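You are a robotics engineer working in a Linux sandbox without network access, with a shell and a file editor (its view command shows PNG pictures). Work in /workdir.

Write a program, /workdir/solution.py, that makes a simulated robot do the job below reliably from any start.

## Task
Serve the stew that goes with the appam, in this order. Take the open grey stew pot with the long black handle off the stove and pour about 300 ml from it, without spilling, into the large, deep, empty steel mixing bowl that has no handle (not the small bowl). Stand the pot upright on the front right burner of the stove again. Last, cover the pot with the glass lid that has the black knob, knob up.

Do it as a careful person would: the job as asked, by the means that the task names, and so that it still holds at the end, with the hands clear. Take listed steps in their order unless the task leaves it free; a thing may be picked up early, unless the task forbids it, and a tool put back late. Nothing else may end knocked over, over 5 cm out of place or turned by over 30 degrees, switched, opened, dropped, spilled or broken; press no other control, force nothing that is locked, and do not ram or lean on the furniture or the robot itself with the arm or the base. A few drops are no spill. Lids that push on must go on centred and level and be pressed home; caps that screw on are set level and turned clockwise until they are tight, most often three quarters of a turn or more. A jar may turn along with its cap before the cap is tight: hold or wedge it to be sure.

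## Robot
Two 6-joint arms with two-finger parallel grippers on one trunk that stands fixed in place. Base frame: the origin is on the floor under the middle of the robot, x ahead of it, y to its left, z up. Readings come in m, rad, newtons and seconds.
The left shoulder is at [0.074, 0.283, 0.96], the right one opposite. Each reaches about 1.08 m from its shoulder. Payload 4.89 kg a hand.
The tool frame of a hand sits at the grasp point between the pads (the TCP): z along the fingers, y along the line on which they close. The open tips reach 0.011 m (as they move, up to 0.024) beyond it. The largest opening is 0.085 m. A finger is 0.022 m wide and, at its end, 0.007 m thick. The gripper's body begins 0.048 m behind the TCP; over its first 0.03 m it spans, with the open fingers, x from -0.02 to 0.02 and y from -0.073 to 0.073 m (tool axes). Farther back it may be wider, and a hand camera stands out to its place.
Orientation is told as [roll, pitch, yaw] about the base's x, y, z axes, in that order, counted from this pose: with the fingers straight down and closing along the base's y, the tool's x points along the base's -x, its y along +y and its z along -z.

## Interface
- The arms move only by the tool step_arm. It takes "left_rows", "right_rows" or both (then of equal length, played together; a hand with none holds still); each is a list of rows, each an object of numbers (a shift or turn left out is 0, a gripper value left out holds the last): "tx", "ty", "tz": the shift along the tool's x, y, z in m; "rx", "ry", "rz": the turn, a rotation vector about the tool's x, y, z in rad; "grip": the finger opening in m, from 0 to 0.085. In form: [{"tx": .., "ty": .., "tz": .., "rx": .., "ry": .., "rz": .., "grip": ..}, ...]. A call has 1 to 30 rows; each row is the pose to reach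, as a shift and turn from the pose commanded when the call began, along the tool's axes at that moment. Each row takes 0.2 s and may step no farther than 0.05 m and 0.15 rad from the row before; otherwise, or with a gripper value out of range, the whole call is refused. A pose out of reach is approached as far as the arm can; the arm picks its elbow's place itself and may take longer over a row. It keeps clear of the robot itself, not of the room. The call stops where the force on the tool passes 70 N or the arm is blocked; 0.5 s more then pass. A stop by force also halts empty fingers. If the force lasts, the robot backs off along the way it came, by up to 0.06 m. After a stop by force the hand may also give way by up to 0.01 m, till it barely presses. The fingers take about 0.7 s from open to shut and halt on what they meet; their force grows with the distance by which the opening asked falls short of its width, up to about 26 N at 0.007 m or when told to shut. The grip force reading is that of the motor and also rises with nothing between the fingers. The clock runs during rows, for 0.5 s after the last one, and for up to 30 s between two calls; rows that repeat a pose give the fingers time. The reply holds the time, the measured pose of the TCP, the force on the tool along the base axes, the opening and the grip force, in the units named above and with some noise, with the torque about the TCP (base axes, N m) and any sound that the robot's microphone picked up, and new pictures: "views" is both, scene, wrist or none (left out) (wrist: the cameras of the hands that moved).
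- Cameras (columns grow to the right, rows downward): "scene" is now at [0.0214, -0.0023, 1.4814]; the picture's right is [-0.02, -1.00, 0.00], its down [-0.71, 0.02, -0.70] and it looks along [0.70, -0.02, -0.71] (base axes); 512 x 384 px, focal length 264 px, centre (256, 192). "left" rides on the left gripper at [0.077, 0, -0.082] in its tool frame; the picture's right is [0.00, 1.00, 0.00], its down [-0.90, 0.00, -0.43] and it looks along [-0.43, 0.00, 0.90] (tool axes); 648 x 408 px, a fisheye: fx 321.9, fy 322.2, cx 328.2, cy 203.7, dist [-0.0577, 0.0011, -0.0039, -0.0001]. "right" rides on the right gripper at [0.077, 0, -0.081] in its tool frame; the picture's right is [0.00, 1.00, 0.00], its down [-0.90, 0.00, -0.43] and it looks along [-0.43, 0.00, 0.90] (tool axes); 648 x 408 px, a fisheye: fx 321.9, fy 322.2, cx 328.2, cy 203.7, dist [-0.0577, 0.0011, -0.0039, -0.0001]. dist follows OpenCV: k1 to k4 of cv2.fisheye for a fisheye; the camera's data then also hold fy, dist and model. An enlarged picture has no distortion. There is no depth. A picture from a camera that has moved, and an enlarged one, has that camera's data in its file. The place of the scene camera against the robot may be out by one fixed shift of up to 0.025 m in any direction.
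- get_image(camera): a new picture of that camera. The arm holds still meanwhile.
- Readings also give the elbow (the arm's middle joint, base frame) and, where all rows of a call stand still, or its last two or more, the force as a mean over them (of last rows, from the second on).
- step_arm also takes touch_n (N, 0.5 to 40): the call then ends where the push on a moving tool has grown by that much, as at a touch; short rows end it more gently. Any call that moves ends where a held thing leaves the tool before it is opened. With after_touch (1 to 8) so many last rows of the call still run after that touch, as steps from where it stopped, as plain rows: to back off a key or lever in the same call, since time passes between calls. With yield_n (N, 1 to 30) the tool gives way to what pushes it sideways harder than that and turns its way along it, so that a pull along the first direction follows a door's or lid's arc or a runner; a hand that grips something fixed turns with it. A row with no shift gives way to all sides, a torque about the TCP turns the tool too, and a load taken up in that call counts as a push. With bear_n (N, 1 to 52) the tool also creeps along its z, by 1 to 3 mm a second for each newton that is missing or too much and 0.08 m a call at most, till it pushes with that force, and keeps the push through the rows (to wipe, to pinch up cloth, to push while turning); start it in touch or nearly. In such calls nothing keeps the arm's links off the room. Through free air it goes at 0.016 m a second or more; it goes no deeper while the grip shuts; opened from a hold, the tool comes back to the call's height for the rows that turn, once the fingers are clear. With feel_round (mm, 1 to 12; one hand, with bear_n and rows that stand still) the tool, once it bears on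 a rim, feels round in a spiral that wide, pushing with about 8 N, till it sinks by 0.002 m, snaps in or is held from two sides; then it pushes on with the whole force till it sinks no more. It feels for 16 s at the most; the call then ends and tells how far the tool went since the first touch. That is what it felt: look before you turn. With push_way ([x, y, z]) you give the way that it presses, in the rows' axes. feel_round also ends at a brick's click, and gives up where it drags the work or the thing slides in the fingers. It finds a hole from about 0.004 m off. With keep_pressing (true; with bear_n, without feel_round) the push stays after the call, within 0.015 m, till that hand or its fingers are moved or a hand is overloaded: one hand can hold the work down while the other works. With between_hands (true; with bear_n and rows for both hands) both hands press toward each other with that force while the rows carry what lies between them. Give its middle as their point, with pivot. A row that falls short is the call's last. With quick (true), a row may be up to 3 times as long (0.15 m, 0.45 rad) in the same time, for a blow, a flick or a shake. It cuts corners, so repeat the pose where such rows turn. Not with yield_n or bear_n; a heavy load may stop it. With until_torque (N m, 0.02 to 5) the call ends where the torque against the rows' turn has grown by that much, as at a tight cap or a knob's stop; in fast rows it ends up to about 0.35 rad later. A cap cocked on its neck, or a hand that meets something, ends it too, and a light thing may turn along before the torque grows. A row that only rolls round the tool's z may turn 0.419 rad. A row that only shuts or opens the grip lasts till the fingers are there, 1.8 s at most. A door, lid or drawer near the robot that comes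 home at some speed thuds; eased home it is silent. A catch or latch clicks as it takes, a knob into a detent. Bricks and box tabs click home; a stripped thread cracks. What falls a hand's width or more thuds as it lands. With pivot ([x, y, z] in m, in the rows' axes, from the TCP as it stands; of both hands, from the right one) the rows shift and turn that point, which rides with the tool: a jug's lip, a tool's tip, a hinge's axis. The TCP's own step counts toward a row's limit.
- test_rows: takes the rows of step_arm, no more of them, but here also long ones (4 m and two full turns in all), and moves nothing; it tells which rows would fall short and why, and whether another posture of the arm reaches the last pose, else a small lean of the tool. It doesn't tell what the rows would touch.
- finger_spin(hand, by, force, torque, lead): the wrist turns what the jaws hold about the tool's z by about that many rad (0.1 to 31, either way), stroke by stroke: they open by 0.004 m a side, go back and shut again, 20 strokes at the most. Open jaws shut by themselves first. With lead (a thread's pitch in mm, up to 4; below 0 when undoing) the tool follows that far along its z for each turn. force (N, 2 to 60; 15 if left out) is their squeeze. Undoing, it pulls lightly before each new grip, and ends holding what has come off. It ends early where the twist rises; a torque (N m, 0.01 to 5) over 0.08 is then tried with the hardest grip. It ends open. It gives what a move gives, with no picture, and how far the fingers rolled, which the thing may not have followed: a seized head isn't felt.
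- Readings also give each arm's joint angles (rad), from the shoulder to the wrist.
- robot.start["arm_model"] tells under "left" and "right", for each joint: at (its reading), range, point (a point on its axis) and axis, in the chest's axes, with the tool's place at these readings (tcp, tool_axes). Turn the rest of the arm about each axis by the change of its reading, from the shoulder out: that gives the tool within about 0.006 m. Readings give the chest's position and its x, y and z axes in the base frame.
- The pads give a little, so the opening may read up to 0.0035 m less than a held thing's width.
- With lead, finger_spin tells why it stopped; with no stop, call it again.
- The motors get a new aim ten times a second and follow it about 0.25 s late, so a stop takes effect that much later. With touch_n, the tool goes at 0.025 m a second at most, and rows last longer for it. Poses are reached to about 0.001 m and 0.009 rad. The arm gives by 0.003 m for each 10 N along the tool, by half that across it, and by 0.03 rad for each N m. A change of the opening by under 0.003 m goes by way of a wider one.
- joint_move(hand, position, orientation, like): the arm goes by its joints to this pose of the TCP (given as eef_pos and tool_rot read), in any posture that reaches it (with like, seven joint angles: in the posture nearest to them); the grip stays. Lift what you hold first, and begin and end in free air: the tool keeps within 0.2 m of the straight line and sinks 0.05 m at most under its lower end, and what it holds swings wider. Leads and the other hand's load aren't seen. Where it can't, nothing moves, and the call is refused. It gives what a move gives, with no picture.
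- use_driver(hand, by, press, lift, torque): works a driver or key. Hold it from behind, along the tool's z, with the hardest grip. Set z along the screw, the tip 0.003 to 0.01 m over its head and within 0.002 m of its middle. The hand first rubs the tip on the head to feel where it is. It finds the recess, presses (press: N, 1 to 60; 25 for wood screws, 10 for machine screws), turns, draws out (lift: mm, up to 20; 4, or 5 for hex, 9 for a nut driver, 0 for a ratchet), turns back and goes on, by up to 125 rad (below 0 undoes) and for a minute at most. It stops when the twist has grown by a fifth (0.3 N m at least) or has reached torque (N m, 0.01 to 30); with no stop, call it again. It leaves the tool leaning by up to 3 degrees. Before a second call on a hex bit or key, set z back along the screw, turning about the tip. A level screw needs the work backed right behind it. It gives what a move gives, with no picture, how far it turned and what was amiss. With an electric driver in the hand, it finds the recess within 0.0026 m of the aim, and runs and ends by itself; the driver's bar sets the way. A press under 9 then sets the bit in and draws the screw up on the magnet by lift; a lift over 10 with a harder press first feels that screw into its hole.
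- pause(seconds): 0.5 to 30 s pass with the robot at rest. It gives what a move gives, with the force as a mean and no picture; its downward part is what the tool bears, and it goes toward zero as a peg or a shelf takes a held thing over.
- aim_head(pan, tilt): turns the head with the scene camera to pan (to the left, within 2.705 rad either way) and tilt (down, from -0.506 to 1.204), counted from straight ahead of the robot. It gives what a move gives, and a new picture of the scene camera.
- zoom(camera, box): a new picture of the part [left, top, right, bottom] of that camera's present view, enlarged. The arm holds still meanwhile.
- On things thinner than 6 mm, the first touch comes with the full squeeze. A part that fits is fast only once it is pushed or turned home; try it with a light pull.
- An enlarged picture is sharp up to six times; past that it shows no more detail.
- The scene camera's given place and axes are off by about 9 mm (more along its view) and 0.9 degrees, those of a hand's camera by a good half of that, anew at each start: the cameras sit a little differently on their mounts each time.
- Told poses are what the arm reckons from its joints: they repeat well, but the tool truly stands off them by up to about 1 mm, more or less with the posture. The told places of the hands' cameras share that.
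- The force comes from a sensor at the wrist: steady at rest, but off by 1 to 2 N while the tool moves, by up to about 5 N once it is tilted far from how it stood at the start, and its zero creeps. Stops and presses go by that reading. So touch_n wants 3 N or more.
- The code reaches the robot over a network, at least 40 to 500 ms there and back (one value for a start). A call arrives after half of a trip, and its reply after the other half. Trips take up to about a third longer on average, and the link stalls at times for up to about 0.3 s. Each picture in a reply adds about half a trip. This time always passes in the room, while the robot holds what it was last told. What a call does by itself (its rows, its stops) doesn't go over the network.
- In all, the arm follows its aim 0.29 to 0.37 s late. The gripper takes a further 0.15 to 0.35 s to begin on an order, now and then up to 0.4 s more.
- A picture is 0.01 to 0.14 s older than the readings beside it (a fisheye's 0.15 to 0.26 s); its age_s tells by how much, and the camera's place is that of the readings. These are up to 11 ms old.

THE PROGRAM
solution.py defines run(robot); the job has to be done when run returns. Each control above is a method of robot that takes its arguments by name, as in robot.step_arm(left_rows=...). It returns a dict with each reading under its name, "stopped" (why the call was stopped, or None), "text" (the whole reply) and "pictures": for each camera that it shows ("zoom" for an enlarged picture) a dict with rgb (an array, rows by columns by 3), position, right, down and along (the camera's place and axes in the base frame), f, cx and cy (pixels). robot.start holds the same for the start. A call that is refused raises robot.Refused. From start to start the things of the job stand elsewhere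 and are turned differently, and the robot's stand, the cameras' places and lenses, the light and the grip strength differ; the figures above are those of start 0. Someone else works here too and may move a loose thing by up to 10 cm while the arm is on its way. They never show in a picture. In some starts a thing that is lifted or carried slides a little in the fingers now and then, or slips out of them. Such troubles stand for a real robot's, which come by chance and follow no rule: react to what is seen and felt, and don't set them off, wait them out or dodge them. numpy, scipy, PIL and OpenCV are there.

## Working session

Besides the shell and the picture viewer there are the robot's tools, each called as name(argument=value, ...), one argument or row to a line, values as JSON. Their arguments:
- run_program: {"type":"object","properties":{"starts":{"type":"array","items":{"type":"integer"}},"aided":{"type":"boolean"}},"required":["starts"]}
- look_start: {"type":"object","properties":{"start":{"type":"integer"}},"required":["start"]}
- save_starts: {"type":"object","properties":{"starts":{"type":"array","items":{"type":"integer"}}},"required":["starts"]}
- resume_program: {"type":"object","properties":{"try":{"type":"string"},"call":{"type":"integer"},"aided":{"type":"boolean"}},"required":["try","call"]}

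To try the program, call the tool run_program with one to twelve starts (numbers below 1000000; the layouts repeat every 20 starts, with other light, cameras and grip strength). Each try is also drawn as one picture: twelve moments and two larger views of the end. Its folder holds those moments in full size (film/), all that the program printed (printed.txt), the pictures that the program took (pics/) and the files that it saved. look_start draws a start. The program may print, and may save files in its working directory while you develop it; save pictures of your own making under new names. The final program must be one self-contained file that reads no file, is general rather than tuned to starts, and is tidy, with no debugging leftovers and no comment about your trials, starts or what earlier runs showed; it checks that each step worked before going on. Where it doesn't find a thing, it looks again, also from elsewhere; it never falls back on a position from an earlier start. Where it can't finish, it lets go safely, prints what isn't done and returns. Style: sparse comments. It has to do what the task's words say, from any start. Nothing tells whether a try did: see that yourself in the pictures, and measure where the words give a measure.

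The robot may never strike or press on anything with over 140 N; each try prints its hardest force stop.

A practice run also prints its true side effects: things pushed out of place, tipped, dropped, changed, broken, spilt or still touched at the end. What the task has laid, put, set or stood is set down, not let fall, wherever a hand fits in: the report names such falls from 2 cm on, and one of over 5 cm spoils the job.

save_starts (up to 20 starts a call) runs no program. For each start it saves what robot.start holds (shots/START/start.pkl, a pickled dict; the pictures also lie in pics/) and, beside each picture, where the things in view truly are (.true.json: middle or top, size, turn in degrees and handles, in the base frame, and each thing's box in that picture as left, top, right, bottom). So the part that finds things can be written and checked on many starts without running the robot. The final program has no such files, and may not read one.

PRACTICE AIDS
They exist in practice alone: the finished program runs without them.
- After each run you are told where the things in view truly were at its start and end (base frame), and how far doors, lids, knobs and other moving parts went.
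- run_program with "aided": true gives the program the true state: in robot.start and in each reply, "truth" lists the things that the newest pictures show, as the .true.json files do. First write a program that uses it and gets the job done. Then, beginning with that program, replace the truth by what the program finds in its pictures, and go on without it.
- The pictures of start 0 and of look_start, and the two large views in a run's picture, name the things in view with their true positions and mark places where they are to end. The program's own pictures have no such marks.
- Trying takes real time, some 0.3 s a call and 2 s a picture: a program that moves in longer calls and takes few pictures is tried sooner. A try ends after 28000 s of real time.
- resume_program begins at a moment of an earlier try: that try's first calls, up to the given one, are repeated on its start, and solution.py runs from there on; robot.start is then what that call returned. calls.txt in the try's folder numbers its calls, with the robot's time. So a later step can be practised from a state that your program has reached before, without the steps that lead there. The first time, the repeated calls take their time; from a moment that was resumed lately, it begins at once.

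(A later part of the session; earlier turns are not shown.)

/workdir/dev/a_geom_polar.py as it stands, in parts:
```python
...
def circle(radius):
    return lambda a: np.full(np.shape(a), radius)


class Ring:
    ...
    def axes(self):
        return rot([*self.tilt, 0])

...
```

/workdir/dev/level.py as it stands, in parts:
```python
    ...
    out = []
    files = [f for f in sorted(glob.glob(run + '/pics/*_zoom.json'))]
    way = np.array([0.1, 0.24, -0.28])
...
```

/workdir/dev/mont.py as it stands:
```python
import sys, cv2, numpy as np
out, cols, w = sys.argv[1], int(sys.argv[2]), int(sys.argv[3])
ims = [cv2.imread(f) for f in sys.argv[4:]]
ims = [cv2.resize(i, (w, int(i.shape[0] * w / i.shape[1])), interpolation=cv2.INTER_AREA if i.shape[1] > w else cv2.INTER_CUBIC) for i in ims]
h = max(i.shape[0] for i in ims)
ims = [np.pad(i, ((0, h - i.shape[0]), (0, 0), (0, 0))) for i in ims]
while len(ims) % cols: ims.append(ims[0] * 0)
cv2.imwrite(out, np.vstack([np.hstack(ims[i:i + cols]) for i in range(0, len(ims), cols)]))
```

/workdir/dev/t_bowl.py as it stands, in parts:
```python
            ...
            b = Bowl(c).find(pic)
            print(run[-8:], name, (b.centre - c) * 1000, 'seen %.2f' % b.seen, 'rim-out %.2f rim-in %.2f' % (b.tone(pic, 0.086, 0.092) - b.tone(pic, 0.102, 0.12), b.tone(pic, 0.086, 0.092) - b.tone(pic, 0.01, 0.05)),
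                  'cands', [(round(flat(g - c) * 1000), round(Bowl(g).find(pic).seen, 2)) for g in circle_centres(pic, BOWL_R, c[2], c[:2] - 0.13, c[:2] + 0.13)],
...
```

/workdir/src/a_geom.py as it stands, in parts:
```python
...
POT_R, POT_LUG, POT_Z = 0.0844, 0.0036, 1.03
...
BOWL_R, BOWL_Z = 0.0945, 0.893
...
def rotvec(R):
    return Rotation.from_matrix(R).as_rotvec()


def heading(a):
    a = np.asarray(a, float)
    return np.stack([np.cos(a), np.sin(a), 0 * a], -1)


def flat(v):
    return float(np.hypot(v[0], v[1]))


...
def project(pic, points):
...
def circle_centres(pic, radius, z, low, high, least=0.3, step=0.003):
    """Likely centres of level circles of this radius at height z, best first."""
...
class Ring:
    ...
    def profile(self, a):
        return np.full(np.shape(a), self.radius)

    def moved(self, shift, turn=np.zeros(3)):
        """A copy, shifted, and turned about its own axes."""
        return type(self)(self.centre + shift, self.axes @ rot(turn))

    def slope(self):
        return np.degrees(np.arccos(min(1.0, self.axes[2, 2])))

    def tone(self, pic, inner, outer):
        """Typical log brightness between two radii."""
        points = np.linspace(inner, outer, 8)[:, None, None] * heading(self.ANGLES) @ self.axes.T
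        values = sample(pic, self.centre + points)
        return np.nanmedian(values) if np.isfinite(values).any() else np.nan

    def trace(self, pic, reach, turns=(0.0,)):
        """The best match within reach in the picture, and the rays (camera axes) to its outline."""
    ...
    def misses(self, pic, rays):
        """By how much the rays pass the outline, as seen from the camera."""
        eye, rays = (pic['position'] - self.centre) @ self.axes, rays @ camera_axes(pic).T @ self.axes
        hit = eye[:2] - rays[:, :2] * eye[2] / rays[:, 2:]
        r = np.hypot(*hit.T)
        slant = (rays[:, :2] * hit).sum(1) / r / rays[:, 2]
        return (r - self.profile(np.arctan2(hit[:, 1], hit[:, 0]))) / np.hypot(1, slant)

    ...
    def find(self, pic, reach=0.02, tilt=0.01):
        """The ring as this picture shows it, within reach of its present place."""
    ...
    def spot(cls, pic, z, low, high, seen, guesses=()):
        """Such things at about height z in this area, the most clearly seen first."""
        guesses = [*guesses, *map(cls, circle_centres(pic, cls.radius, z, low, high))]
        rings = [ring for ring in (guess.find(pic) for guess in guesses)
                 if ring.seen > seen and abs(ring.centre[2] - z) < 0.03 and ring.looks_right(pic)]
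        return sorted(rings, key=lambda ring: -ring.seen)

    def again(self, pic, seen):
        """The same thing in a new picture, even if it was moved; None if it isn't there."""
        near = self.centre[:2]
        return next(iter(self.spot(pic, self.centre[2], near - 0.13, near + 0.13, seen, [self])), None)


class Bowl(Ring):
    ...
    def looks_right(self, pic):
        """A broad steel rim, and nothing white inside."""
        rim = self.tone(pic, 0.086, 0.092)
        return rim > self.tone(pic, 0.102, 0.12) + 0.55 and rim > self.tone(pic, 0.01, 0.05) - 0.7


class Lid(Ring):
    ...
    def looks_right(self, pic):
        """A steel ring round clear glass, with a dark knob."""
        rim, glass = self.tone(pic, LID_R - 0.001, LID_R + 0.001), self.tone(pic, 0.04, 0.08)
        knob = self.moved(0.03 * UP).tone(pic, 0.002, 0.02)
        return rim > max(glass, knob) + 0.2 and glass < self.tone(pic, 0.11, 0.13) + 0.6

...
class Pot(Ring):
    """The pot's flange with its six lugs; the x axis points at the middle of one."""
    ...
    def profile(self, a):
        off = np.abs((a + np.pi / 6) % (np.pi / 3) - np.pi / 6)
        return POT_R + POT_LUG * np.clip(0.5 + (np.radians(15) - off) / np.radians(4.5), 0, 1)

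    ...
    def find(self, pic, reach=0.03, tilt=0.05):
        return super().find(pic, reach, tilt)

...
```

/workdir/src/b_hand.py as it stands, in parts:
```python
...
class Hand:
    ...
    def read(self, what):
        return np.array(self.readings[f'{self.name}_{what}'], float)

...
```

View /tmp/m94.png

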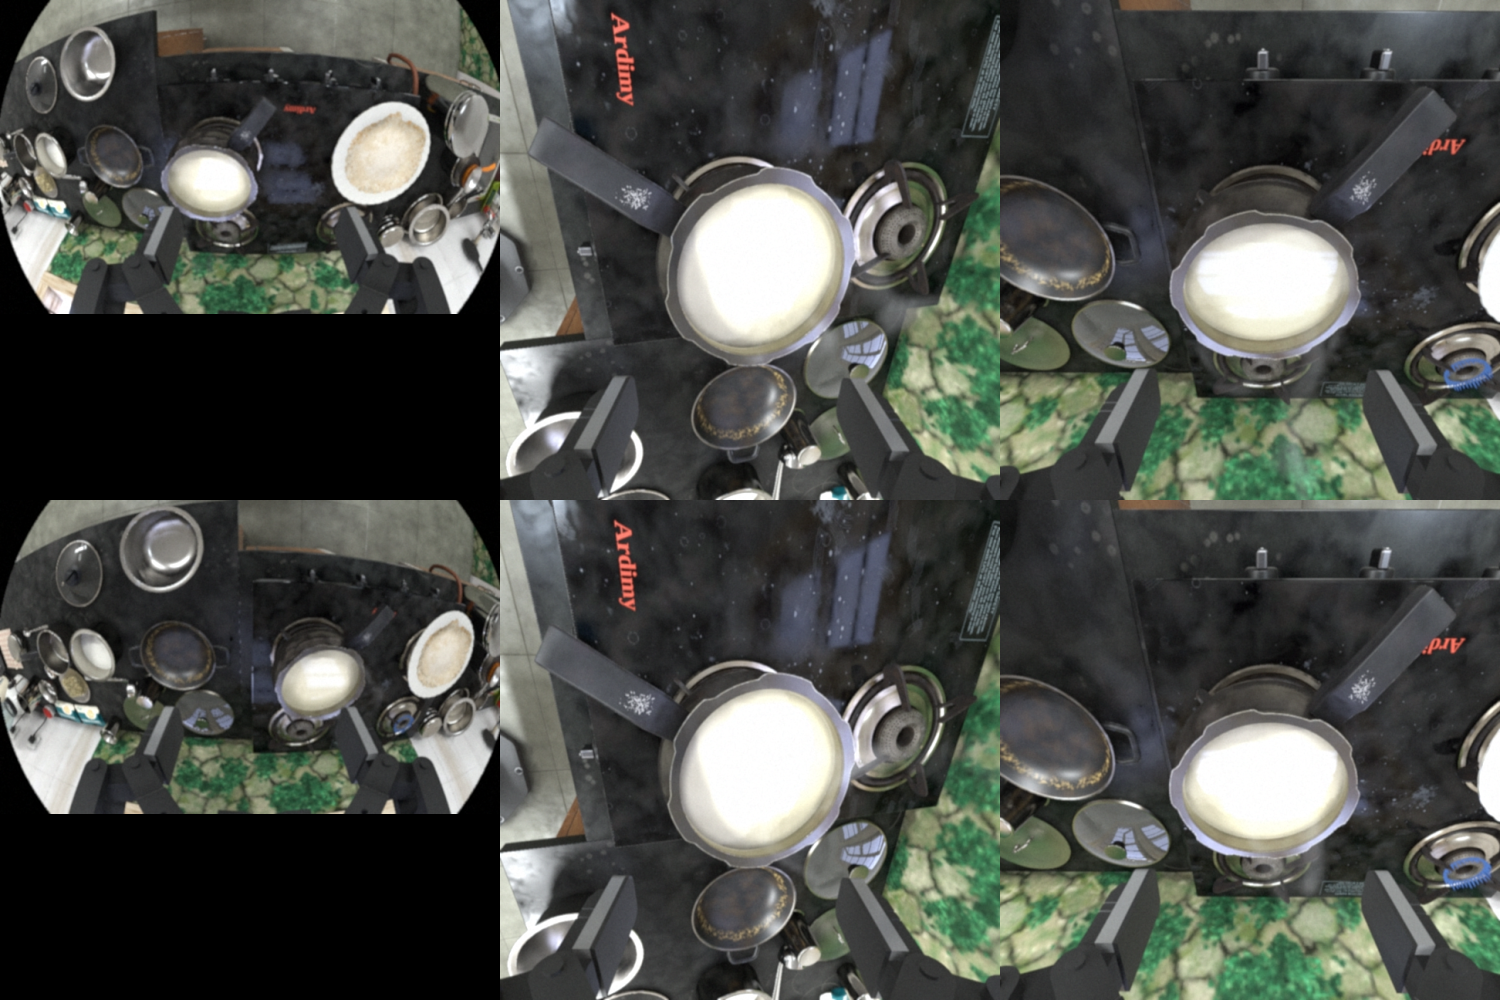

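```bash
cd /workdir; cat > dev/lib.py <<'E'
import sys, glob, json, re, time
exec(open('/workdir/src/a_geom.py').read())
def load(f):
    pic = {k: np.array(v) if isinstance(v, list) else v for k, v in json.load(open(f)).items()}
    pic['rgb'] = cv2.imread(f[:-4] + 'png')[:, :, ::-1].copy(); pic['tool'] = np.eye(3)
    return pic
def draw(pic, rings, scale=1):
    im = cv2.resize(pic['rgb'][:, :, ::-1].copy(), None, fx=scale, fy=scale, interpolation=cv2.INTER_CUBIC)
    for k, r in enumerate(rings):
        P = r.centre + (r.profile(r.ANGLES)[:, None] * heading(r.ANGLES)) @ r.axes.T
        for u, v in project(pic, P)[::2]:
            cv2.circle(im, (int(u * scale), int(v * scale)), 1, [(0, 0, 255), (0, 255, 0), (255, 0, 0), (0,255,255), (255,0,255)][k % 5], -1)
    return im
E
cat > /tmp/t94.py <<'E'
exec(open('/workdir/dev/lib.py').read())
d='/workdir/runs/036_start94/pics/'
pots=Pot.spot(load(d+'008_left.json'), POT_Z, (0.5, -0.05), (0.98, 0.7), 0.35)
for p in pots: print(p.centre, p.seen)
pot=pots[0]
for n in ('011','014','019','021'):
    pic=load(d+n+'_zoom.json')
    q=pot.find(pic); print(n,q.centre.round(4),q.seen,q.looks_right(pic), q.slope())
    if n=='014':
        r,rays=q.trace(pic,0.002); print(len(rays)); print((q.misses(pic,rays)*1e3).round(1))
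        cv2.imwrite('/tmp/a.png',draw(pic,[q],2))
    pot=q
E
python /tmp/t94.py; python dev/mont.py /tmp/m99.png 3 648 runs/036_start99/pics/{005,060,063,070,081,095,097,100,137,184,189,192}_right.png
```

```text
[0.7928812  0.24635574 1.01511503] 0.5388888888888889
011 [0.7837 0.2352 1.0246] 0.8388888888888889 True 1.6637335666969644
014 [0.7882 0.2487 1.0259] 0.7055555555555556 True 1.3295981598540771
141
[ 0.2  0.1  0.6  0.2 -0.3 -0.3 -0.4 -1.5 -1.6 -1.6 -1.8 -1.8 -0.2 -0.
 -0.   0.2  0.2  0.1  0.1 -0.1 -0.1  0.1 -0.   0.  -0.2 -0.1 -0.1 -0.1
 -0.2 -0.2 -0.1 -0.  -0.   0.2  0.1  0.1  0.1  0.1  0.1  0.1  0.1  0.1
 -0.   0.1  0.1  0.  -0.2 -0.1 -0.1 -0.2 -0.2 -0.  -0.  -0.  -0.  -0.
  0.1  0.  -0.   0.   0.1  0.  -0.   0.1  0.1  0.1  0.1  0.1  0.1  0.1
  0.1  0.1  0.1  0.   0.1  0.1  0.1  0.1 -0.  -0.1 -0.1 -0.  -0.1 -0.1
 -0.2 -0.2 -0.2 -0.2 -0.1 -0.1 -0.2 -0.  -0.3 -0.4 -0.   0.1  0.2  0.1
  0.2  0.   0.1 -0.   0.   0.1  0.1  0.1  0.1  0.3  0.1  0.2  0.   0.
  0.   0.  -0.  -0.1 -0.1 -0.2 -0.1 -2.2 -1.3 -0.9 -0.8 -1.1 -1.3 -0.8
 -1.2 -0.3 -0.1 -0.1  0.1  0.6  0.7  0.7  0.7  0.9  1.   0.2  0.2  0.1
  0.3]
019 [0.7841 0.2352 1.0248] 0.8333333333333334 True 1.6429709439384477
021 [0.7886 0.2485 1.0257] 0.7277777777777777 True 1.3772227789573668
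```

View /tmp/a.png

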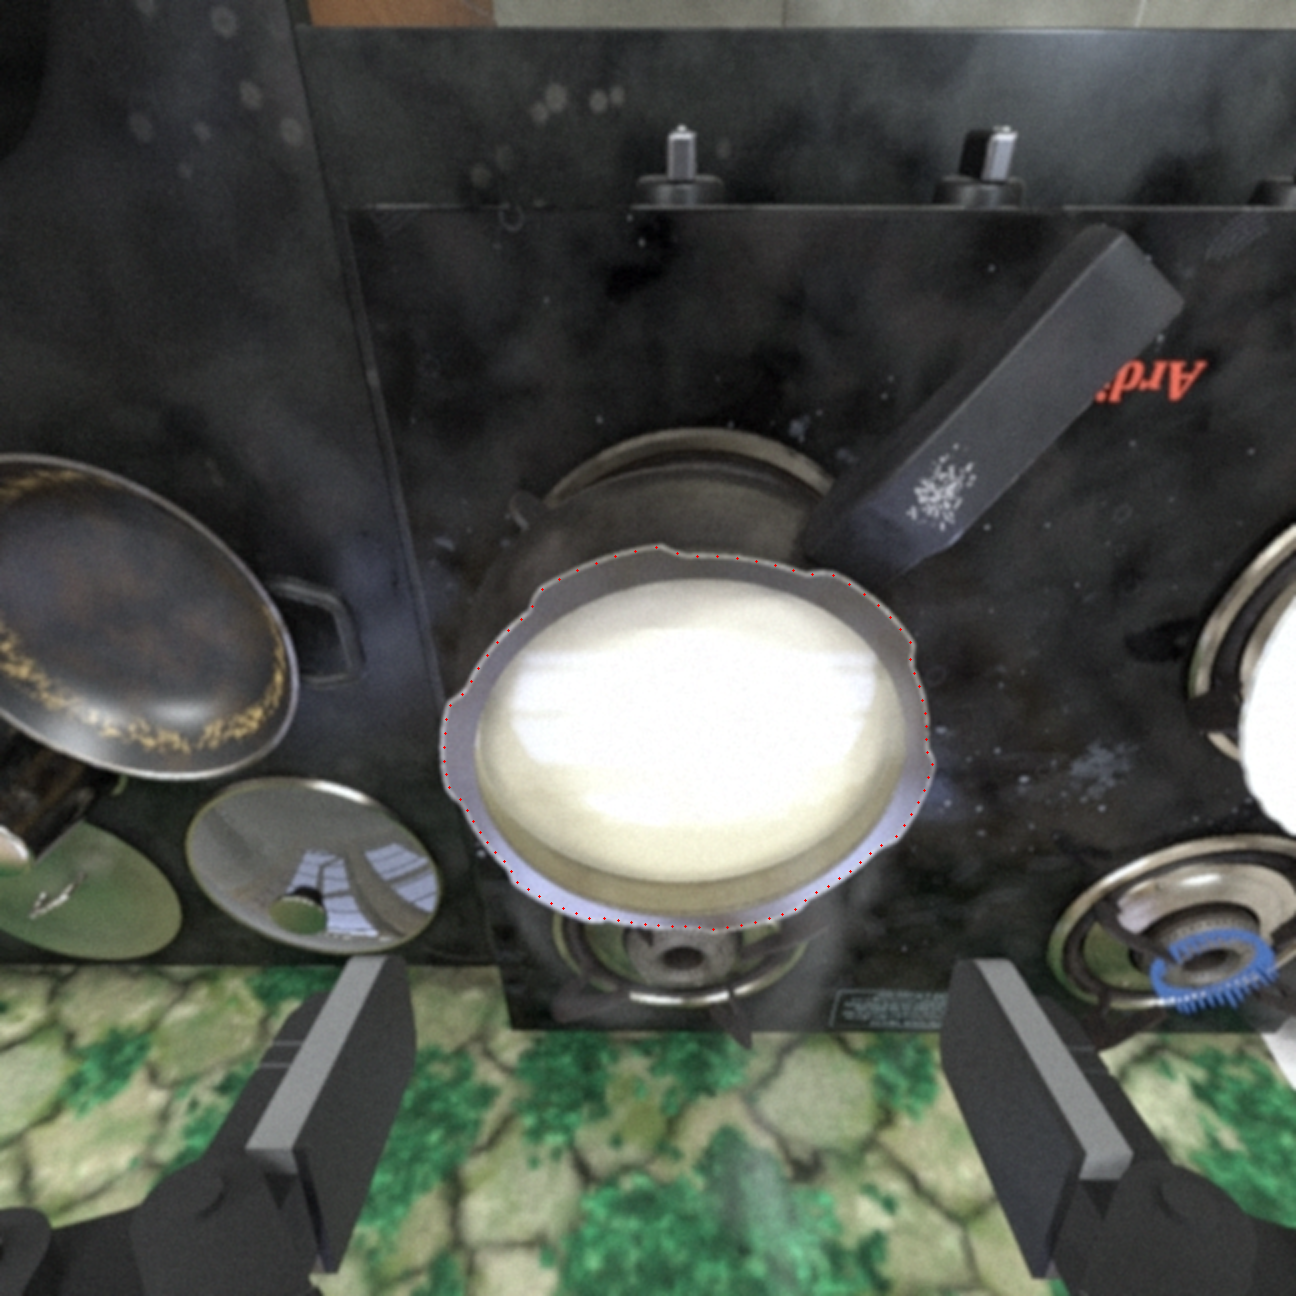

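View /tmp/m99.png

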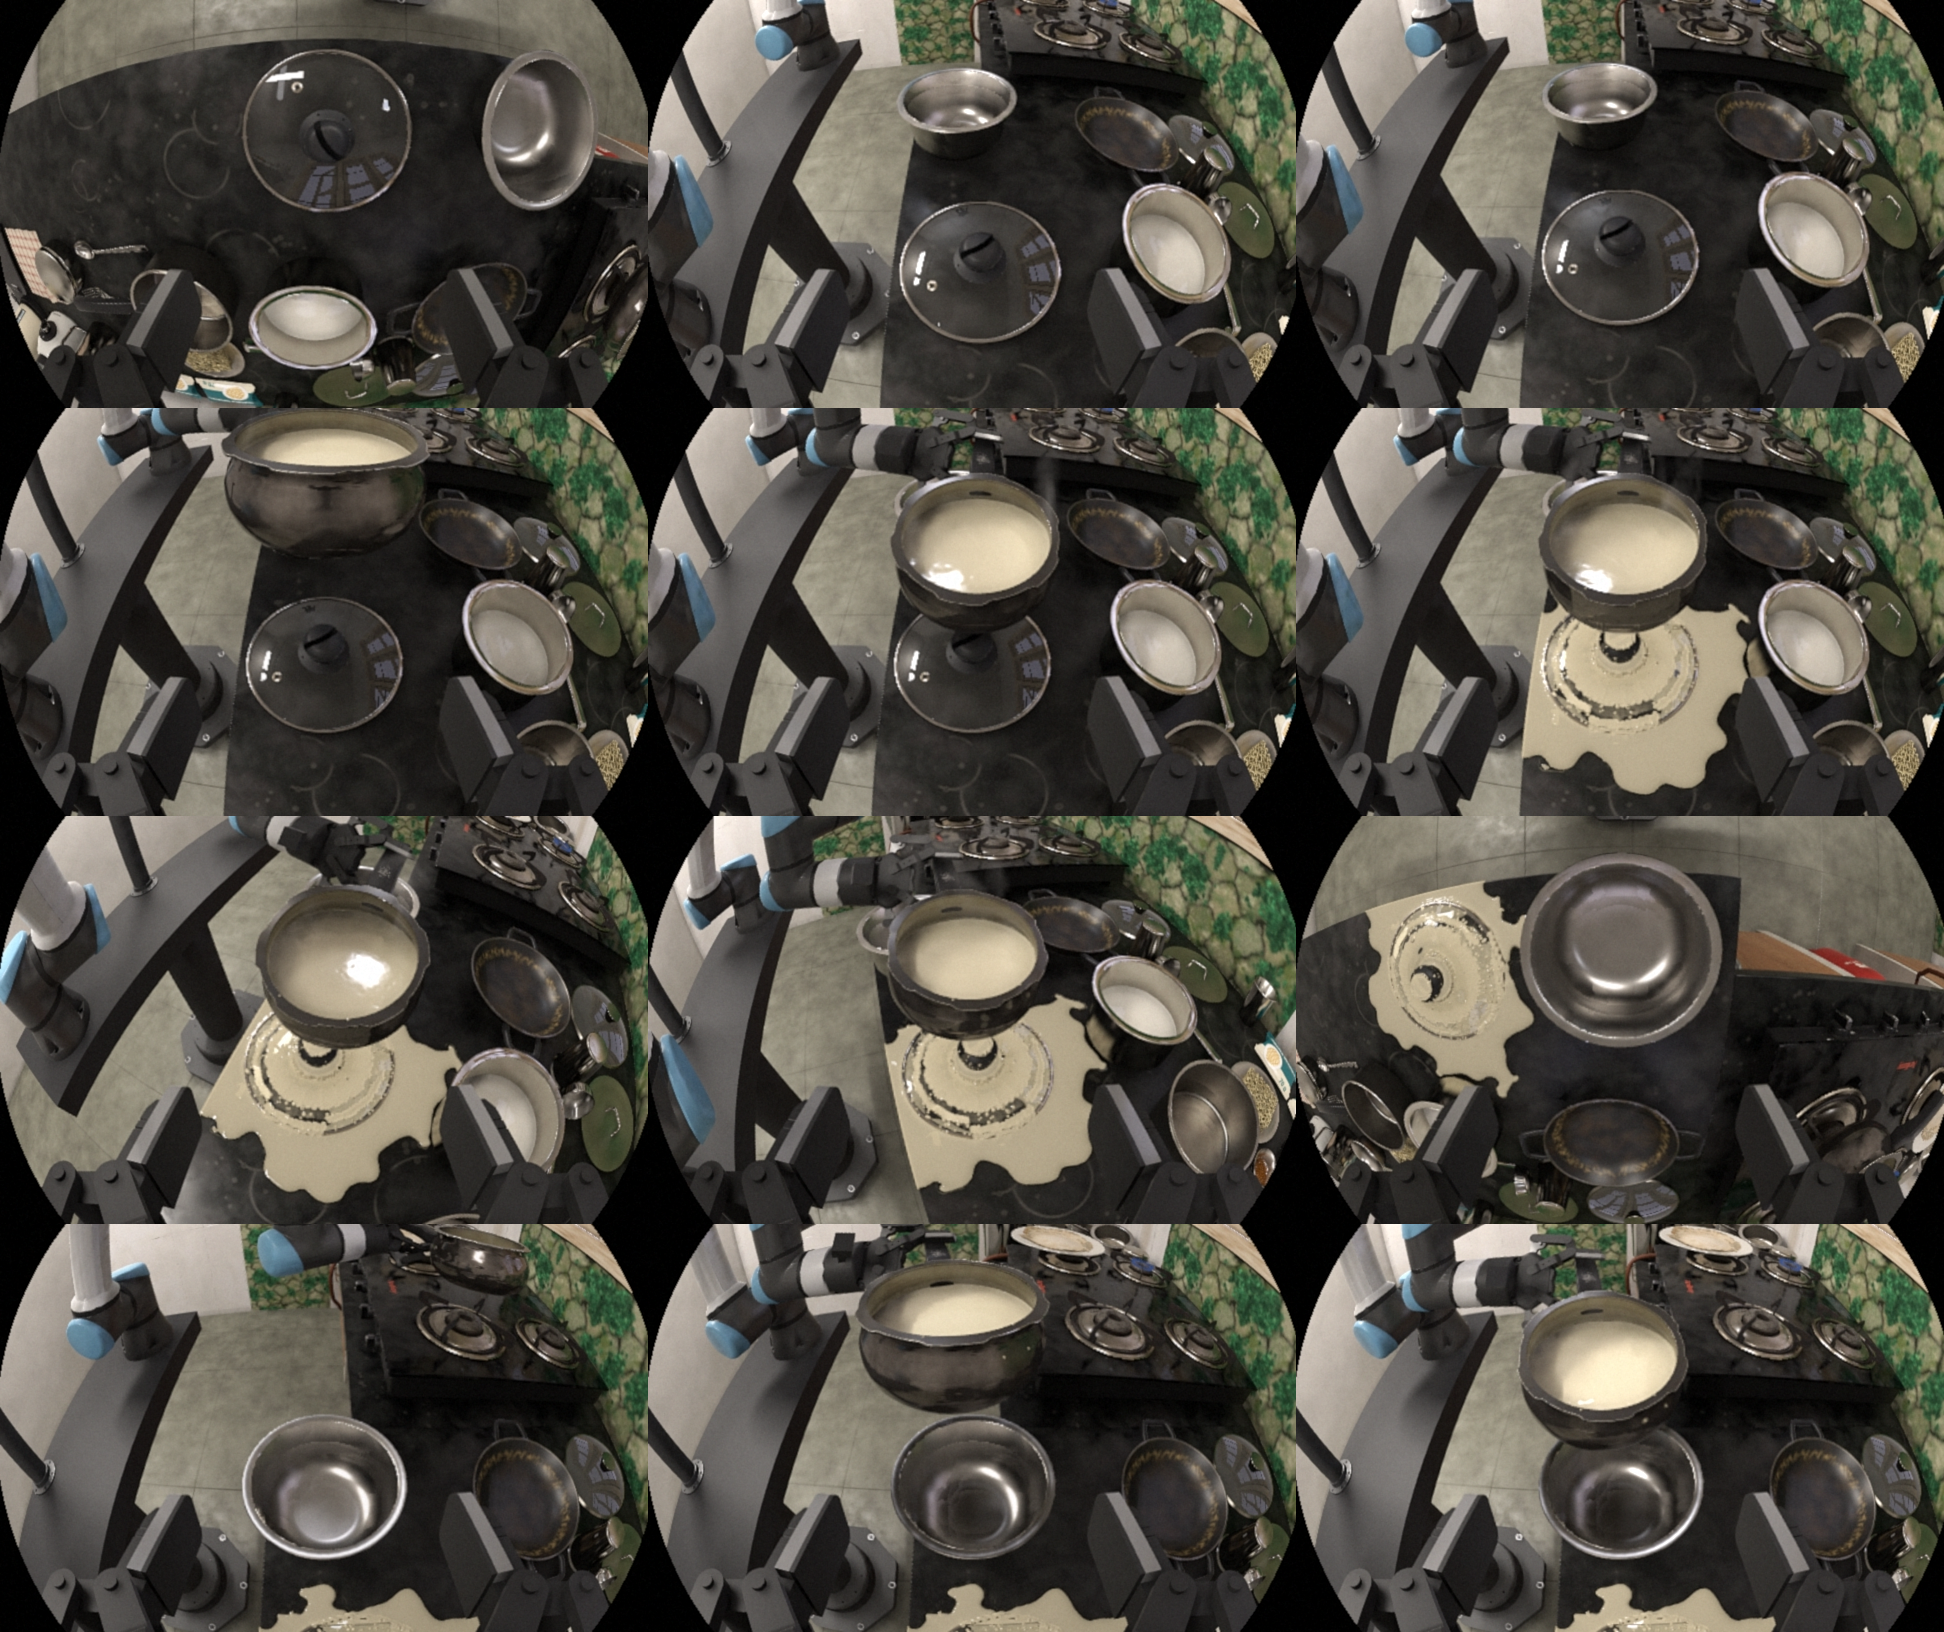

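```bash
cd /workdir; cat > /tmp/t99.py <<'E'
exec(open('/workdir/dev/lib.py').read())
d='/workdir/runs/036_start99/pics/'
def rep(pic,r): 
    rim=r.tone(pic,0.086,0.092)
    print('  ',r.centre.round(3),'seen %.2f slope %.1f'%(r.seen,r.slope()),'rim-out %.2f rim-in %.2f'%(rim-r.tone(pic,0.102,0.12), rim-r.tone(pic,0.01,0.05)), 'wall-out %.2f'%(r.tone(pic,0.05,0.08)-r.tone(pic,0.102,0.12)), r.looks_right(pic))
pic=load(d+'002_right.json')
rs=[Bowl(c).find(pic) for c in circle_centres(pic,BOWL_R,BOWL_Z,(0.3,-0.85),(0.85,0.25))]
for r in rs: rep(pic,r)
cv2.imwrite('/tmp/a.png',draw(pic,rs,2))
g=Bowl.spot(pic,BOWL_Z,(0.3,-0.85),(0.85,0.25),0.5)
print([x.centre for x in g])
pic=load(d+'005_right.json'); b=g[0].again(pic,0.75); rep(pic,b)
cv2.imwrite('/tmp/b.png',draw(pic,[b],2))
E
python /tmp/t99.py; python dev/mont.py /tmp/m.png 1 1296 /tmp/a.png /tmp/b.png; ls runs | wc -l; ls shots | tr '\n' ' '; ls shots/0 shots/0/pics; du -sh runs; nproc; ls dev
```

```text
   [ 0.516 -0.024  0.91 ] seen 0.81 slope 1.8 rim-out 1.09 rim-in 0.12 wall-out 0.67 True
   [ 0.832 -0.296  0.866] seen 0.87 slope 2.0 rim-out 1.50 rim-in -0.18 wall-out 1.42 True
   [ 0.541 -0.271  0.866] seen 0.88 slope 0.3 rim-out 0.67 rim-in 0.40 wall-out 0.35 True
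   [ 0.775 -0.061  0.918] seen 0.62 slope 0.1 rim-out 0.24 rim-in -0.09 wall-out 0.28 False
[array([ 0.54106115, -0.27099276,  0.86637405]), array([ 0.83247328, -0.2962524 ,  0.86591254]), array([ 0.51554922, -0.02430322,  0.90968242])]
   [ 0.545 -0.272  0.852] seen 0.96 slope 0.5 rim-out 0.56 rim-in 0.30 wall-out 0.37 True
117
0 1 10 11 12 13 14 15 16 17 18 19 2 3 4 5 6 7 8 9 shots/0:
pics
start.pkl

shots/0/pics:
000_left.json
000_left.png
000_left.true.json
000_right.json
000_right.png
000_right.true.json
000_scene.json
000_scene.png
000_scene.true.json
3.7G	runs
2
a_geom_polar.py
base.py
beside.py
debug.py
dump.py
e1.py
e10.py
e11.py
e12.py
e13.py
e2.py
e20.py
e3.py
e4.py
e5.py
e6.py
e7.py
e8.py
e9.py
ends_029.png
ends_030.png
faults.py
final_029.py
final_035.py
grid.py
level.py
lg.sh
lib.py
mont.py
p2png.py
src_021
src_023
src_027
sum.sh
t_bowl.py
t_bowl2.py
t_burner.py
t_burner2.py
t_cover.py
t_handle.py
t_held.py
t_level.py
t_level2.py
t_level3.py
t_lid.py
t_lid2.py
t_lid3.py
t_pot.py
t_reach.py
t_see.py
t_see2.py
t_trace.py
t_w.py
tri.py
```

View /tmp/m.png

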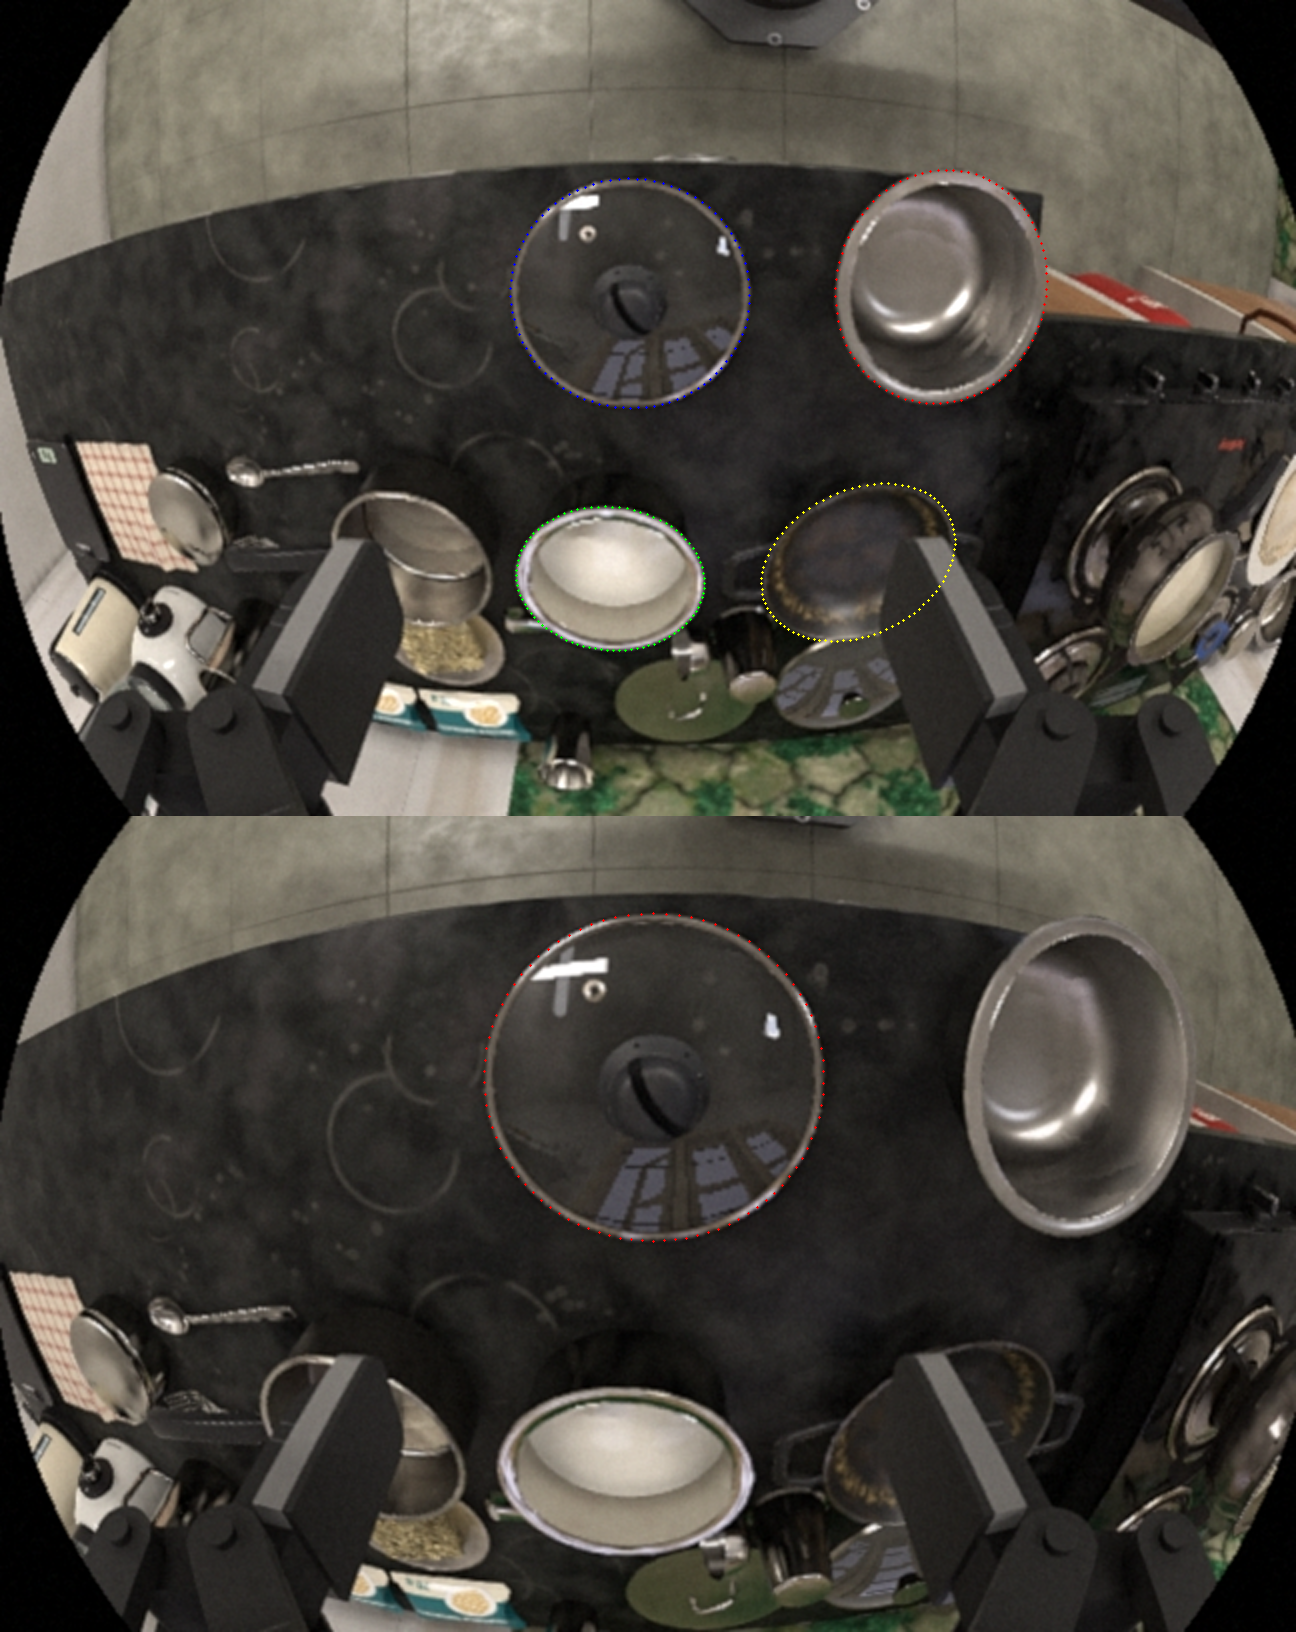

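```bash
cd /workdir; python - <<'E'
import json,glob
j=json.load(open('shots/19/pics/000_scene.true.json'))
print(json.dumps(j)[:3000])
E
cat dev/t_bowl2.py | head -60; ls runs | tr '\n' ' '
```

```text
{"time_s": 0.0, "things": [{"name": "stew pot", "centre": [0.743, 0.304, 0.985], "size": [0.208, 0.254, 0.092], "yaw": -90.0, "tilt": 2, "foot_top_z": [0.936, 1.034], "box": [131, 104, 198, 147]}, {"name": "steel mixing bowl", "centre": [0.522, -0.017, 0.847], "size": [0.192, 0.187, 0.093], "yaw": -10.0, "tilt": 0, "foot_top_z": [0.8, 0.893], "box": [228, 165, 279, 209]}, {"name": "large glass lid", "centre": [0.556, -0.268, 0.829], "size": [0.206, 0.206, 0.057], "yaw": -175.0, "tilt": 0, "foot_top_z": [0.8, 0.857], "box": [288, 169, 337, 207]}]}
import pickle, re, sys, glob
src = open('src/a_geom.py').read().replace("return grid[peaks][np.argsort(-score[peaks])][:5]", "return list(zip(grid[peaks][np.argsort(-score[peaks])][:5], np.sort(score[peaks])[::-1]))").replace('score > 0.3', 'score > 0.15')
exec(src)
np.set_printoptions(precision=1, suppress=True, linewidth=200)
for run in sys.argv[1:]:
    L = open(run + '/log.txt').read().split('\n')
    c = None
    for i, l in enumerate(L):
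        if 'look p' in l: name = l.split()[-1]
        if 'again Bowl' in l or ('again None' in l and 'Bowl' in L[i - 1]):
            if 'Bowl' in l and float(l.split()[-1]) > 0.85:
                c = np.array([float(x) for x in re.findall(r'-?\d+\.?\d*', l)[1:4]]) / 1000
            pic = pickle.load(open(f'{run}/{name}.pkl', 'rb'))
            print(run[-8:], name, c*1000, [(round(flat(g - c) * 1000), round(float(s), 2)) for g, s in circle_centres(pic, BOWL_R, c[2], c[:2] - 0.15, c[:2] + 0.15)],
               [(round(flat(g - c) * 1000), round(float(s), 2)) for g, s in circle_centres(pic, BOWL_R-0.003, c[2], c[:2] - 0.15, c[:2] + 0.15)][:2])
002_start0 003_start0 004_start0 005_start0 006_start0 007_start0 008_start0 009_start0 010_start0 011_start0 012_start0 013_start0 014_start0 015_start0 016_start0 017_start0 018_start0 019_start0 019_start3 020_start0 020_start1 020_start12 020_start15 020_start3 020_start4 020_start5 020_start8 021_start0 021_start15 021_start17 021_start5 022_start20 022_start21 022_start24 022_start28 023_start21 023_start24 023_start25 024_start22 024_start23 024_start27 024_start30 024_start31 024_start37 025_start27 026_start17 026_start23 026_start26 026_start27 026_start28 026_start29 027_start32 027_start33 027_start34 028_start40 028_start41 028_start42 028_start43 028_start44 028_start45 029_start46 029_start47 029_start48 029_start49 029_start50 029_start51 029_start52 029_start53 029_start54 029_start55 030_start40 030_start43 030_start45 030_start47 030_start50 030_start52 031_start40 031_start47 032_start40 033_start40 033_start41 033_start42 033_start43 033_start45 033_start46 033_start47 033_start48 033_start50 033_start52 034_start60 034_start62 034_start63 034_start69 034_start70 034_start73 034_start74 034_start77 035_start80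 035_start81 035_start82 035_start83 035_start84 035_start85 035_start86 035_start87 035_start88 035_start89 036_start90 036_start91 036_start92 036_start93 036_start94 036_start95 036_start96 036_start97 036_start98 036_start99 
```

```bash
cd /workdir; python - <<'E'
import json,glob
for k in range(20):
    T={}
    for f in glob.glob(f'shots/{k}/pics/*.true.json'):
        for t in json.load(open(f))['things']: T[t['name']]=t
    print(k,[(n[-9:],t['centre'][:2],t['foot_top_z'][1],t['size'][0]) for n,t in sorted(T.items())])
E
```

```text
Traceback (most recent call last):
  File "<stdin>", line 6, in <module>
KeyError: 'foot_top_z'
```

```bash
cd /workdir; python - <<'E'
import json,glob
for k in range(20):
    T={}
    for f in glob.glob(f'shots/{k}/pics/*.true.json'):
        for t in json.load(open(f))['things']: T[t['name']]=t
    print(k,[(n[-9:],t['centre'][:2],t.get('foot_top_z',[0,0])[1]) for n,t in sorted(T.items()) if 'foot_top_z' in t])
print(T.keys())
E
```

```text
0 [('glass lid', [0.531, -0.365], 0.857), ('xing bowl', [0.545, 0.046], 0.893), ('stew pot', [0.743, 0.354], 1.034)]
1 [('glass lid', [0.592, -0.423], 0.857), ('xing bowl', [0.606, -0.114], 0.893), ('stew pot', [0.793, 0.305], 1.034)]
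2 [('glass lid', [0.553, -0.472], 0.857), ('xing bowl', [0.605, 0.025], 0.893), ('stew pot', [0.743, 0.304], 1.034)]
3 [('glass lid', [0.507, -0.485], 0.857), ('n support', [0.742, 0.25], 0.94), ('xing bowl', [0.547, -0.04], 0.893), ('stew pot', [0.693, 0.255], 1.034)]
4 [('glass lid', [0.638, -0.324], 0.857), ('n support', [0.842, 0.25], 0.94), ('xing bowl', [0.609, -0.071], 0.893), ('stew pot', [0.793, 0.255], 1.034)]
5 [('rner head', [0.742, 0.3], 0.925), ('glass lid', [0.49, -0.304], 0.857), ('n support', [0.742, 0.3], 0.94), ('xing bowl', [0.494, -0.013], 0.893), ('stew pot', [0.693, 0.305], 1.034)]
6 [('glass lid', [0.532, -0.29], 0.857), ('xing bowl', [0.612, 0.011], 0.893), ('stew pot', [0.743, 0.354], 1.034)]
7 [('glass lid', [0.631, -0.431], 0.857), ('n support', [0.842, 0.25], 0.94), ('xing bowl', [0.61, -0.057], 0.893), ('stew pot', [0.793, 0.254], 1.034)]
8 [('glass lid', [0.603, -0.271], 0.857), ('xing bowl', [0.619, -0.044], 0.893), ('stew pot', [0.793, 0.304], 1.034)]
9 [('glass lid', [0.532, -0.256], 0.857), ('n support', [0.792, 0.3], 0.94), ('xing bowl', [0.566, 0.016], 0.893), ('stew pot', [0.743, 0.304], 1.034)]
10 [('glass lid', [0.551, -0.442], 0.857), ('xing bowl', [0.565, -0.088], 0.893), ('stew pot', [0.743, 0.255], 1.034)]
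11 [('glass lid', [0.554, -0.424], 0.857), ('n support', [0.792, 0.3], 0.94), ('xing bowl', [0.529, -0.115], 0.893), ('stew pot', [0.743, 0.304], 1.034)]
12 [('rner head', [0.742, 0.35], 0.925), ('ner plate', [0.708, 0.721], 0.959), ('glass lid', [0.514, -0.362], 0.857), ('n support', [0.742, 0.35], 0.94), ('xing bowl', [0.509, 0.049], 0.893), ('stew pot', [0.693, 0.354], 1.034)]
13 [('glass lid', [0.499, -0.283], 0.857), ('xing bowl', [0.504, 0.027], 0.893), ('stew pot', [0.693, 0.354], 1.034)]
14 [('glass lid', [0.572, -0.392], 0.857), ('n support', [0.792, 0.25], 0.94), ('xing bowl', [0.541, -0.079], 0.893), ('stew pot', [0.743, 0.254], 1.034)]
15 [('glass lid', [0.547, -0.566], 0.857), ('xing bowl', [0.571, -0.129], 0.893), ('stew pot', [0.743, 0.254], 1.034)]
16 [('glass lid', [0.541, -0.33], 0.857), ('n support', [0.792, 0.3], 0.94), ('xing bowl', [0.563, -0.041], 0.893), ('stew pot', [0.743, 0.304], 1.034)]
17 [('glass lid', [0.607, -0.475], 0.857), ('xing bowl', [0.577, 0.056], 0.893), ('stew pot', [0.793, 0.354], 1.034)]
18 [('glass lid', [0.591, -0.32], 0.857), ('xing bowl', [0.589, 0.002], 0.893), ('stew pot', [0.793, 0.304], 1.034)]
19 [('glass lid', [0.556, -0.268], 0.857), ('xing bowl', [0.522, -0.017], 0.893), ('stew pot', [0.743, 0.304], 1.034)]
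dict_keys(['stew pot', 'steel mixing bowl', 'large glass lid'])
```

```bash
cd /workdir; cat >> dev/lib.py <<'E'
def truth(start):
    T = {}
    for f in glob.glob(f'/workdir/shots/{start % 20}/pics/*.true.json'):
        for t in json.load(open(f))['things']: T[t['name']] = t
    return T
def runs(first=20):
    seen = {}
    for d in sorted(glob.glob('/workdir/runs/*')):
        n, s = map(int, re.findall(r'(\d+)_start(\d+)', d)[0])
        if n >= first: seen[s] = d
    return seen
def metas(d, kind):
    return [(f, json.load(open(f))) for f in sorted(glob.glob(f'{d}/pics/*_{kind}.json'))]
E
cat > dev/t_id.py <<'E'
exec(open('/workdir/dev/lib.py').read())
import pickle
out=[]
for s,d in runs().items():
    T=truth(s); b=np.array(T['steel mixing bowl']['centre']); l=np.array(T['large glass lid']['centre'])
    ms=metas(d,'right')[1:]
    for k,(f,m) in enumerate(ms[:2]):
        if abs(m['along'][1])>0.1: continue
        pic=load(f)
        for c in circle_centres(pic,BOWL_R,BOWL_Z,(0.3,-0.85),(0.9,0.25)):
            r=Bowl(c).find(pic)
            if r.seen<0.45: continue
            lab='bowl' if flat(r.centre-b)<0.04 else 'lid' if flat(r.centre-l)<0.08 else 'other'
            t=lambda a,b: r.tone(pic,a,b)
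            out.append((lab,k,s,r.centre,r.seen,r.slope(),t(.086,.092),t(.102,.12),t(.01,.05),t(.05,.08),t(.085,.088),r.looks_right(pic)))
pickle.dump(out,open('/tmp/id.pkl','wb'))
E
time python dev/t_id.py; python - <<'E'
import pickle,numpy as np
out=pickle.load(open('/tmp/id.pkl','rb'))
np.set_printoptions(precision=3,suppress=True,linewidth=200)
for k in (0,1):
  for lab in ('bowl','lid','other'):
    R=[o for o in out if o[0]==lab and o[1]==k]
    if lab=='other':
        groups=[[o for o in R if o[8]-o[7]>1.2],[o for o in R if o[8]-o[7]<=1.2]]
    else: groups=[R]
    for R in groups:
        if not R: continue
        A=np.array([[o[3][2],o[4],o[5],o[6]-o[7],o[6]-o[8],o[9]-o[7],o[10]-o[7],o[8]-o[7]] for o in R])
        print(k,lab,len(R),'pass',sum(o[11] and abs(o[3][2]-0.893)<0.03 and o[4]>0.5 for o in R))
        for q in (0,5,50,95,100): print('    ',q,np.nanpercentile(A,q,0))
E
```

```text
0 bowl 69 pass 69
     0 [0.878 0.811 0.194 1.035 0.092 0.578 1.08  0.8  ]
     5 [0.888 0.828 0.326 1.059 0.106 0.626 1.117 0.899]
     50 [0.899 0.95  1.213 1.174 0.16  0.788 1.215 1.022]
     95 [0.909 0.994 2.221 1.301 0.236 0.92  1.327 1.105]
     100 [0.911 1.    2.448 1.335 0.278 0.98  1.369 1.146]
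0 lid 64 pass 2
     0 [0.84  0.783 0.021 0.514 0.311 0.207 0.193 0.13 ]
     5 [0.845 0.828 0.135 0.538 0.329 0.25  0.232 0.165]
     50 [0.854 0.919 0.578 0.607 0.393 0.304 0.295 0.206]
     95 [0.862 0.978 1.061 0.65  0.437 0.355 0.379 0.263]
     100 [0.866 1.    1.328 0.702 0.492 0.362 0.438 0.271]
0 other 62 pass 2
     0 [ 0.834  0.467  0.129  1.216 -0.46   1.359  1.205  1.578]
     5 [ 0.84   0.745  0.316  1.265 -0.444  1.375  1.244  1.611]
     50 [ 0.851  0.833  1.339  1.377 -0.286  1.419  1.334  1.678]
     95 [ 0.858  0.894  2.111  1.564 -0.102  1.459  1.498  1.731]
     100 [ 0.866  0.911  2.497  1.647 -0.07   1.479  1.56   1.734]
0 other 78 pass 4
     0 [ 0.87   0.467  0.059  0.13  -0.169  0.137  0.039 -0.318]
     5 [ 0.889  0.472  0.143  0.182 -0.093  0.194  0.076 -0.265]
     50 [ 0.905  0.619  0.63   0.31  -0.035  0.303  0.177  0.325]
     95 [0.912 0.75  2.224 0.648 0.913 0.39  0.552 0.456]
     100 [0.924 0.772 3.203 0.681 1.    0.422 0.606 0.495]
1 bowl 64 pass 64
     0 [0.877 0.756 0.072 0.827 0.044 0.308 0.882 0.742]
     5 [0.886 0.837 0.133 0.885 0.046 0.377 0.947 0.823]
     50 [0.897 0.994 0.441 0.983 0.061 0.524 1.047 0.917]
     95 [0.905 1.    0.742 1.066 0.094 0.632 1.117 0.982]
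     100 [0.909 1.    1.303 1.277 0.371 1.11  1.265 1.032]
1 lid 15 pass 0
     0 [ 0.835  0.45   0.202  0.226  0.057  0.202  0.14  -0.018]
     5 [ 0.835  0.466  0.253  0.362  0.255  0.233  0.175 -0.01 ]
     50 [0.843 0.95  0.869 0.581 0.514 0.317 0.325 0.081]
     95 [0.863 1.    3.235 0.629 0.587 0.362 0.476 0.148]
     100 [0.87  1.    3.239 0.637 0.601 0.374 0.529 0.169]
1 other 11 pass 9
     0 [ 0.859  0.483  0.564  1.021 -0.341  1.19   1.04   1.256]
     5 [ 0.861  0.494  0.69   1.026 -0.336  1.19   1.044  1.272]
     50 [ 0.867  0.522  1.182  1.075 -0.267  1.262  1.099  1.355]
     95 [ 0.882  0.75   1.878  1.312 -0.089  1.342  1.295  1.454]
     100 [ 0.884  0.794  1.967  1.469 -0.077  1.358  1.373  1.546]
1 other 108 pass 14
     0 [ 0.849  0.456  0.066  0.18  -0.152 -0.135  0.043 -0.551]
     5 [ 0.856  0.467  0.172  0.273 -0.062 -0.111  0.074  0.026]
     50 [0.884 0.764 0.65  0.446 0.031 0.35  0.195 0.365]
     95 [0.893 0.915 1.929 1.104 0.794 1.129 1.102 0.468]
     100 [0.904 0.922 3.272 1.423 1.148 1.313 1.406 1.197]
real	1m39.077s
user	3m5.714s
sys	0m6.026s
```

```bash
cd /workdir; cat > dev/t_pot2.py <<'E'
exec(open('/workdir/dev/lib.py').read())
rng=np.random.default_rng(0)
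good=[];bad=[]
for s,d in runs().items():
    T=truth(s)
    if 'pan support' in T: pass
    L=[f for f,m in metas(d,'left')[1:2]]
    if not L: continue
    pic=load(L[0]); pots=Pot.spot(pic, POT_Z, (0.5, -0.05), (0.98, 0.7), 0.2)
    if not pots: print(s,'none'); continue
    pot=pots[0]; row=[pot.seen]
    for f,m in metas(d,'zoom')[:3]:
        pic=load(f); new=pot.again(pic,0.3)
        if not new: row.append(0); continue
        pot=new; row.append(pot.seen)
        for _ in range(3):
            g=pot.moved(rng.normal(0,0.025,3),rng.normal(0,0.05,3)).find(pic)
            e=np.linalg.norm(g.centre-pot.centre); a=np.degrees(np.linalg.norm(rotvec(g.axes@pot.axes.T))); a=abs((a+30)%60-30)
            if e>0.003 or a>2: bad.append((round(g.seen,2),round(e*1e3),round(a),s))
    good.append(row); print(s,np.round(row,2),len(pots),flush=True)
print(sorted(bad)[::-1][:15], len(bad))
E
time python dev/t_pot2.py > /tmp/pot2.txt; sort -k3 /tmp/pot2.txt | awk '{printf "%s | ", $0} END {print ""}'
```

```text
Still running in the background as job /tmp/bash_jobs.1000/630578d9c1dd (pid 9601).
```

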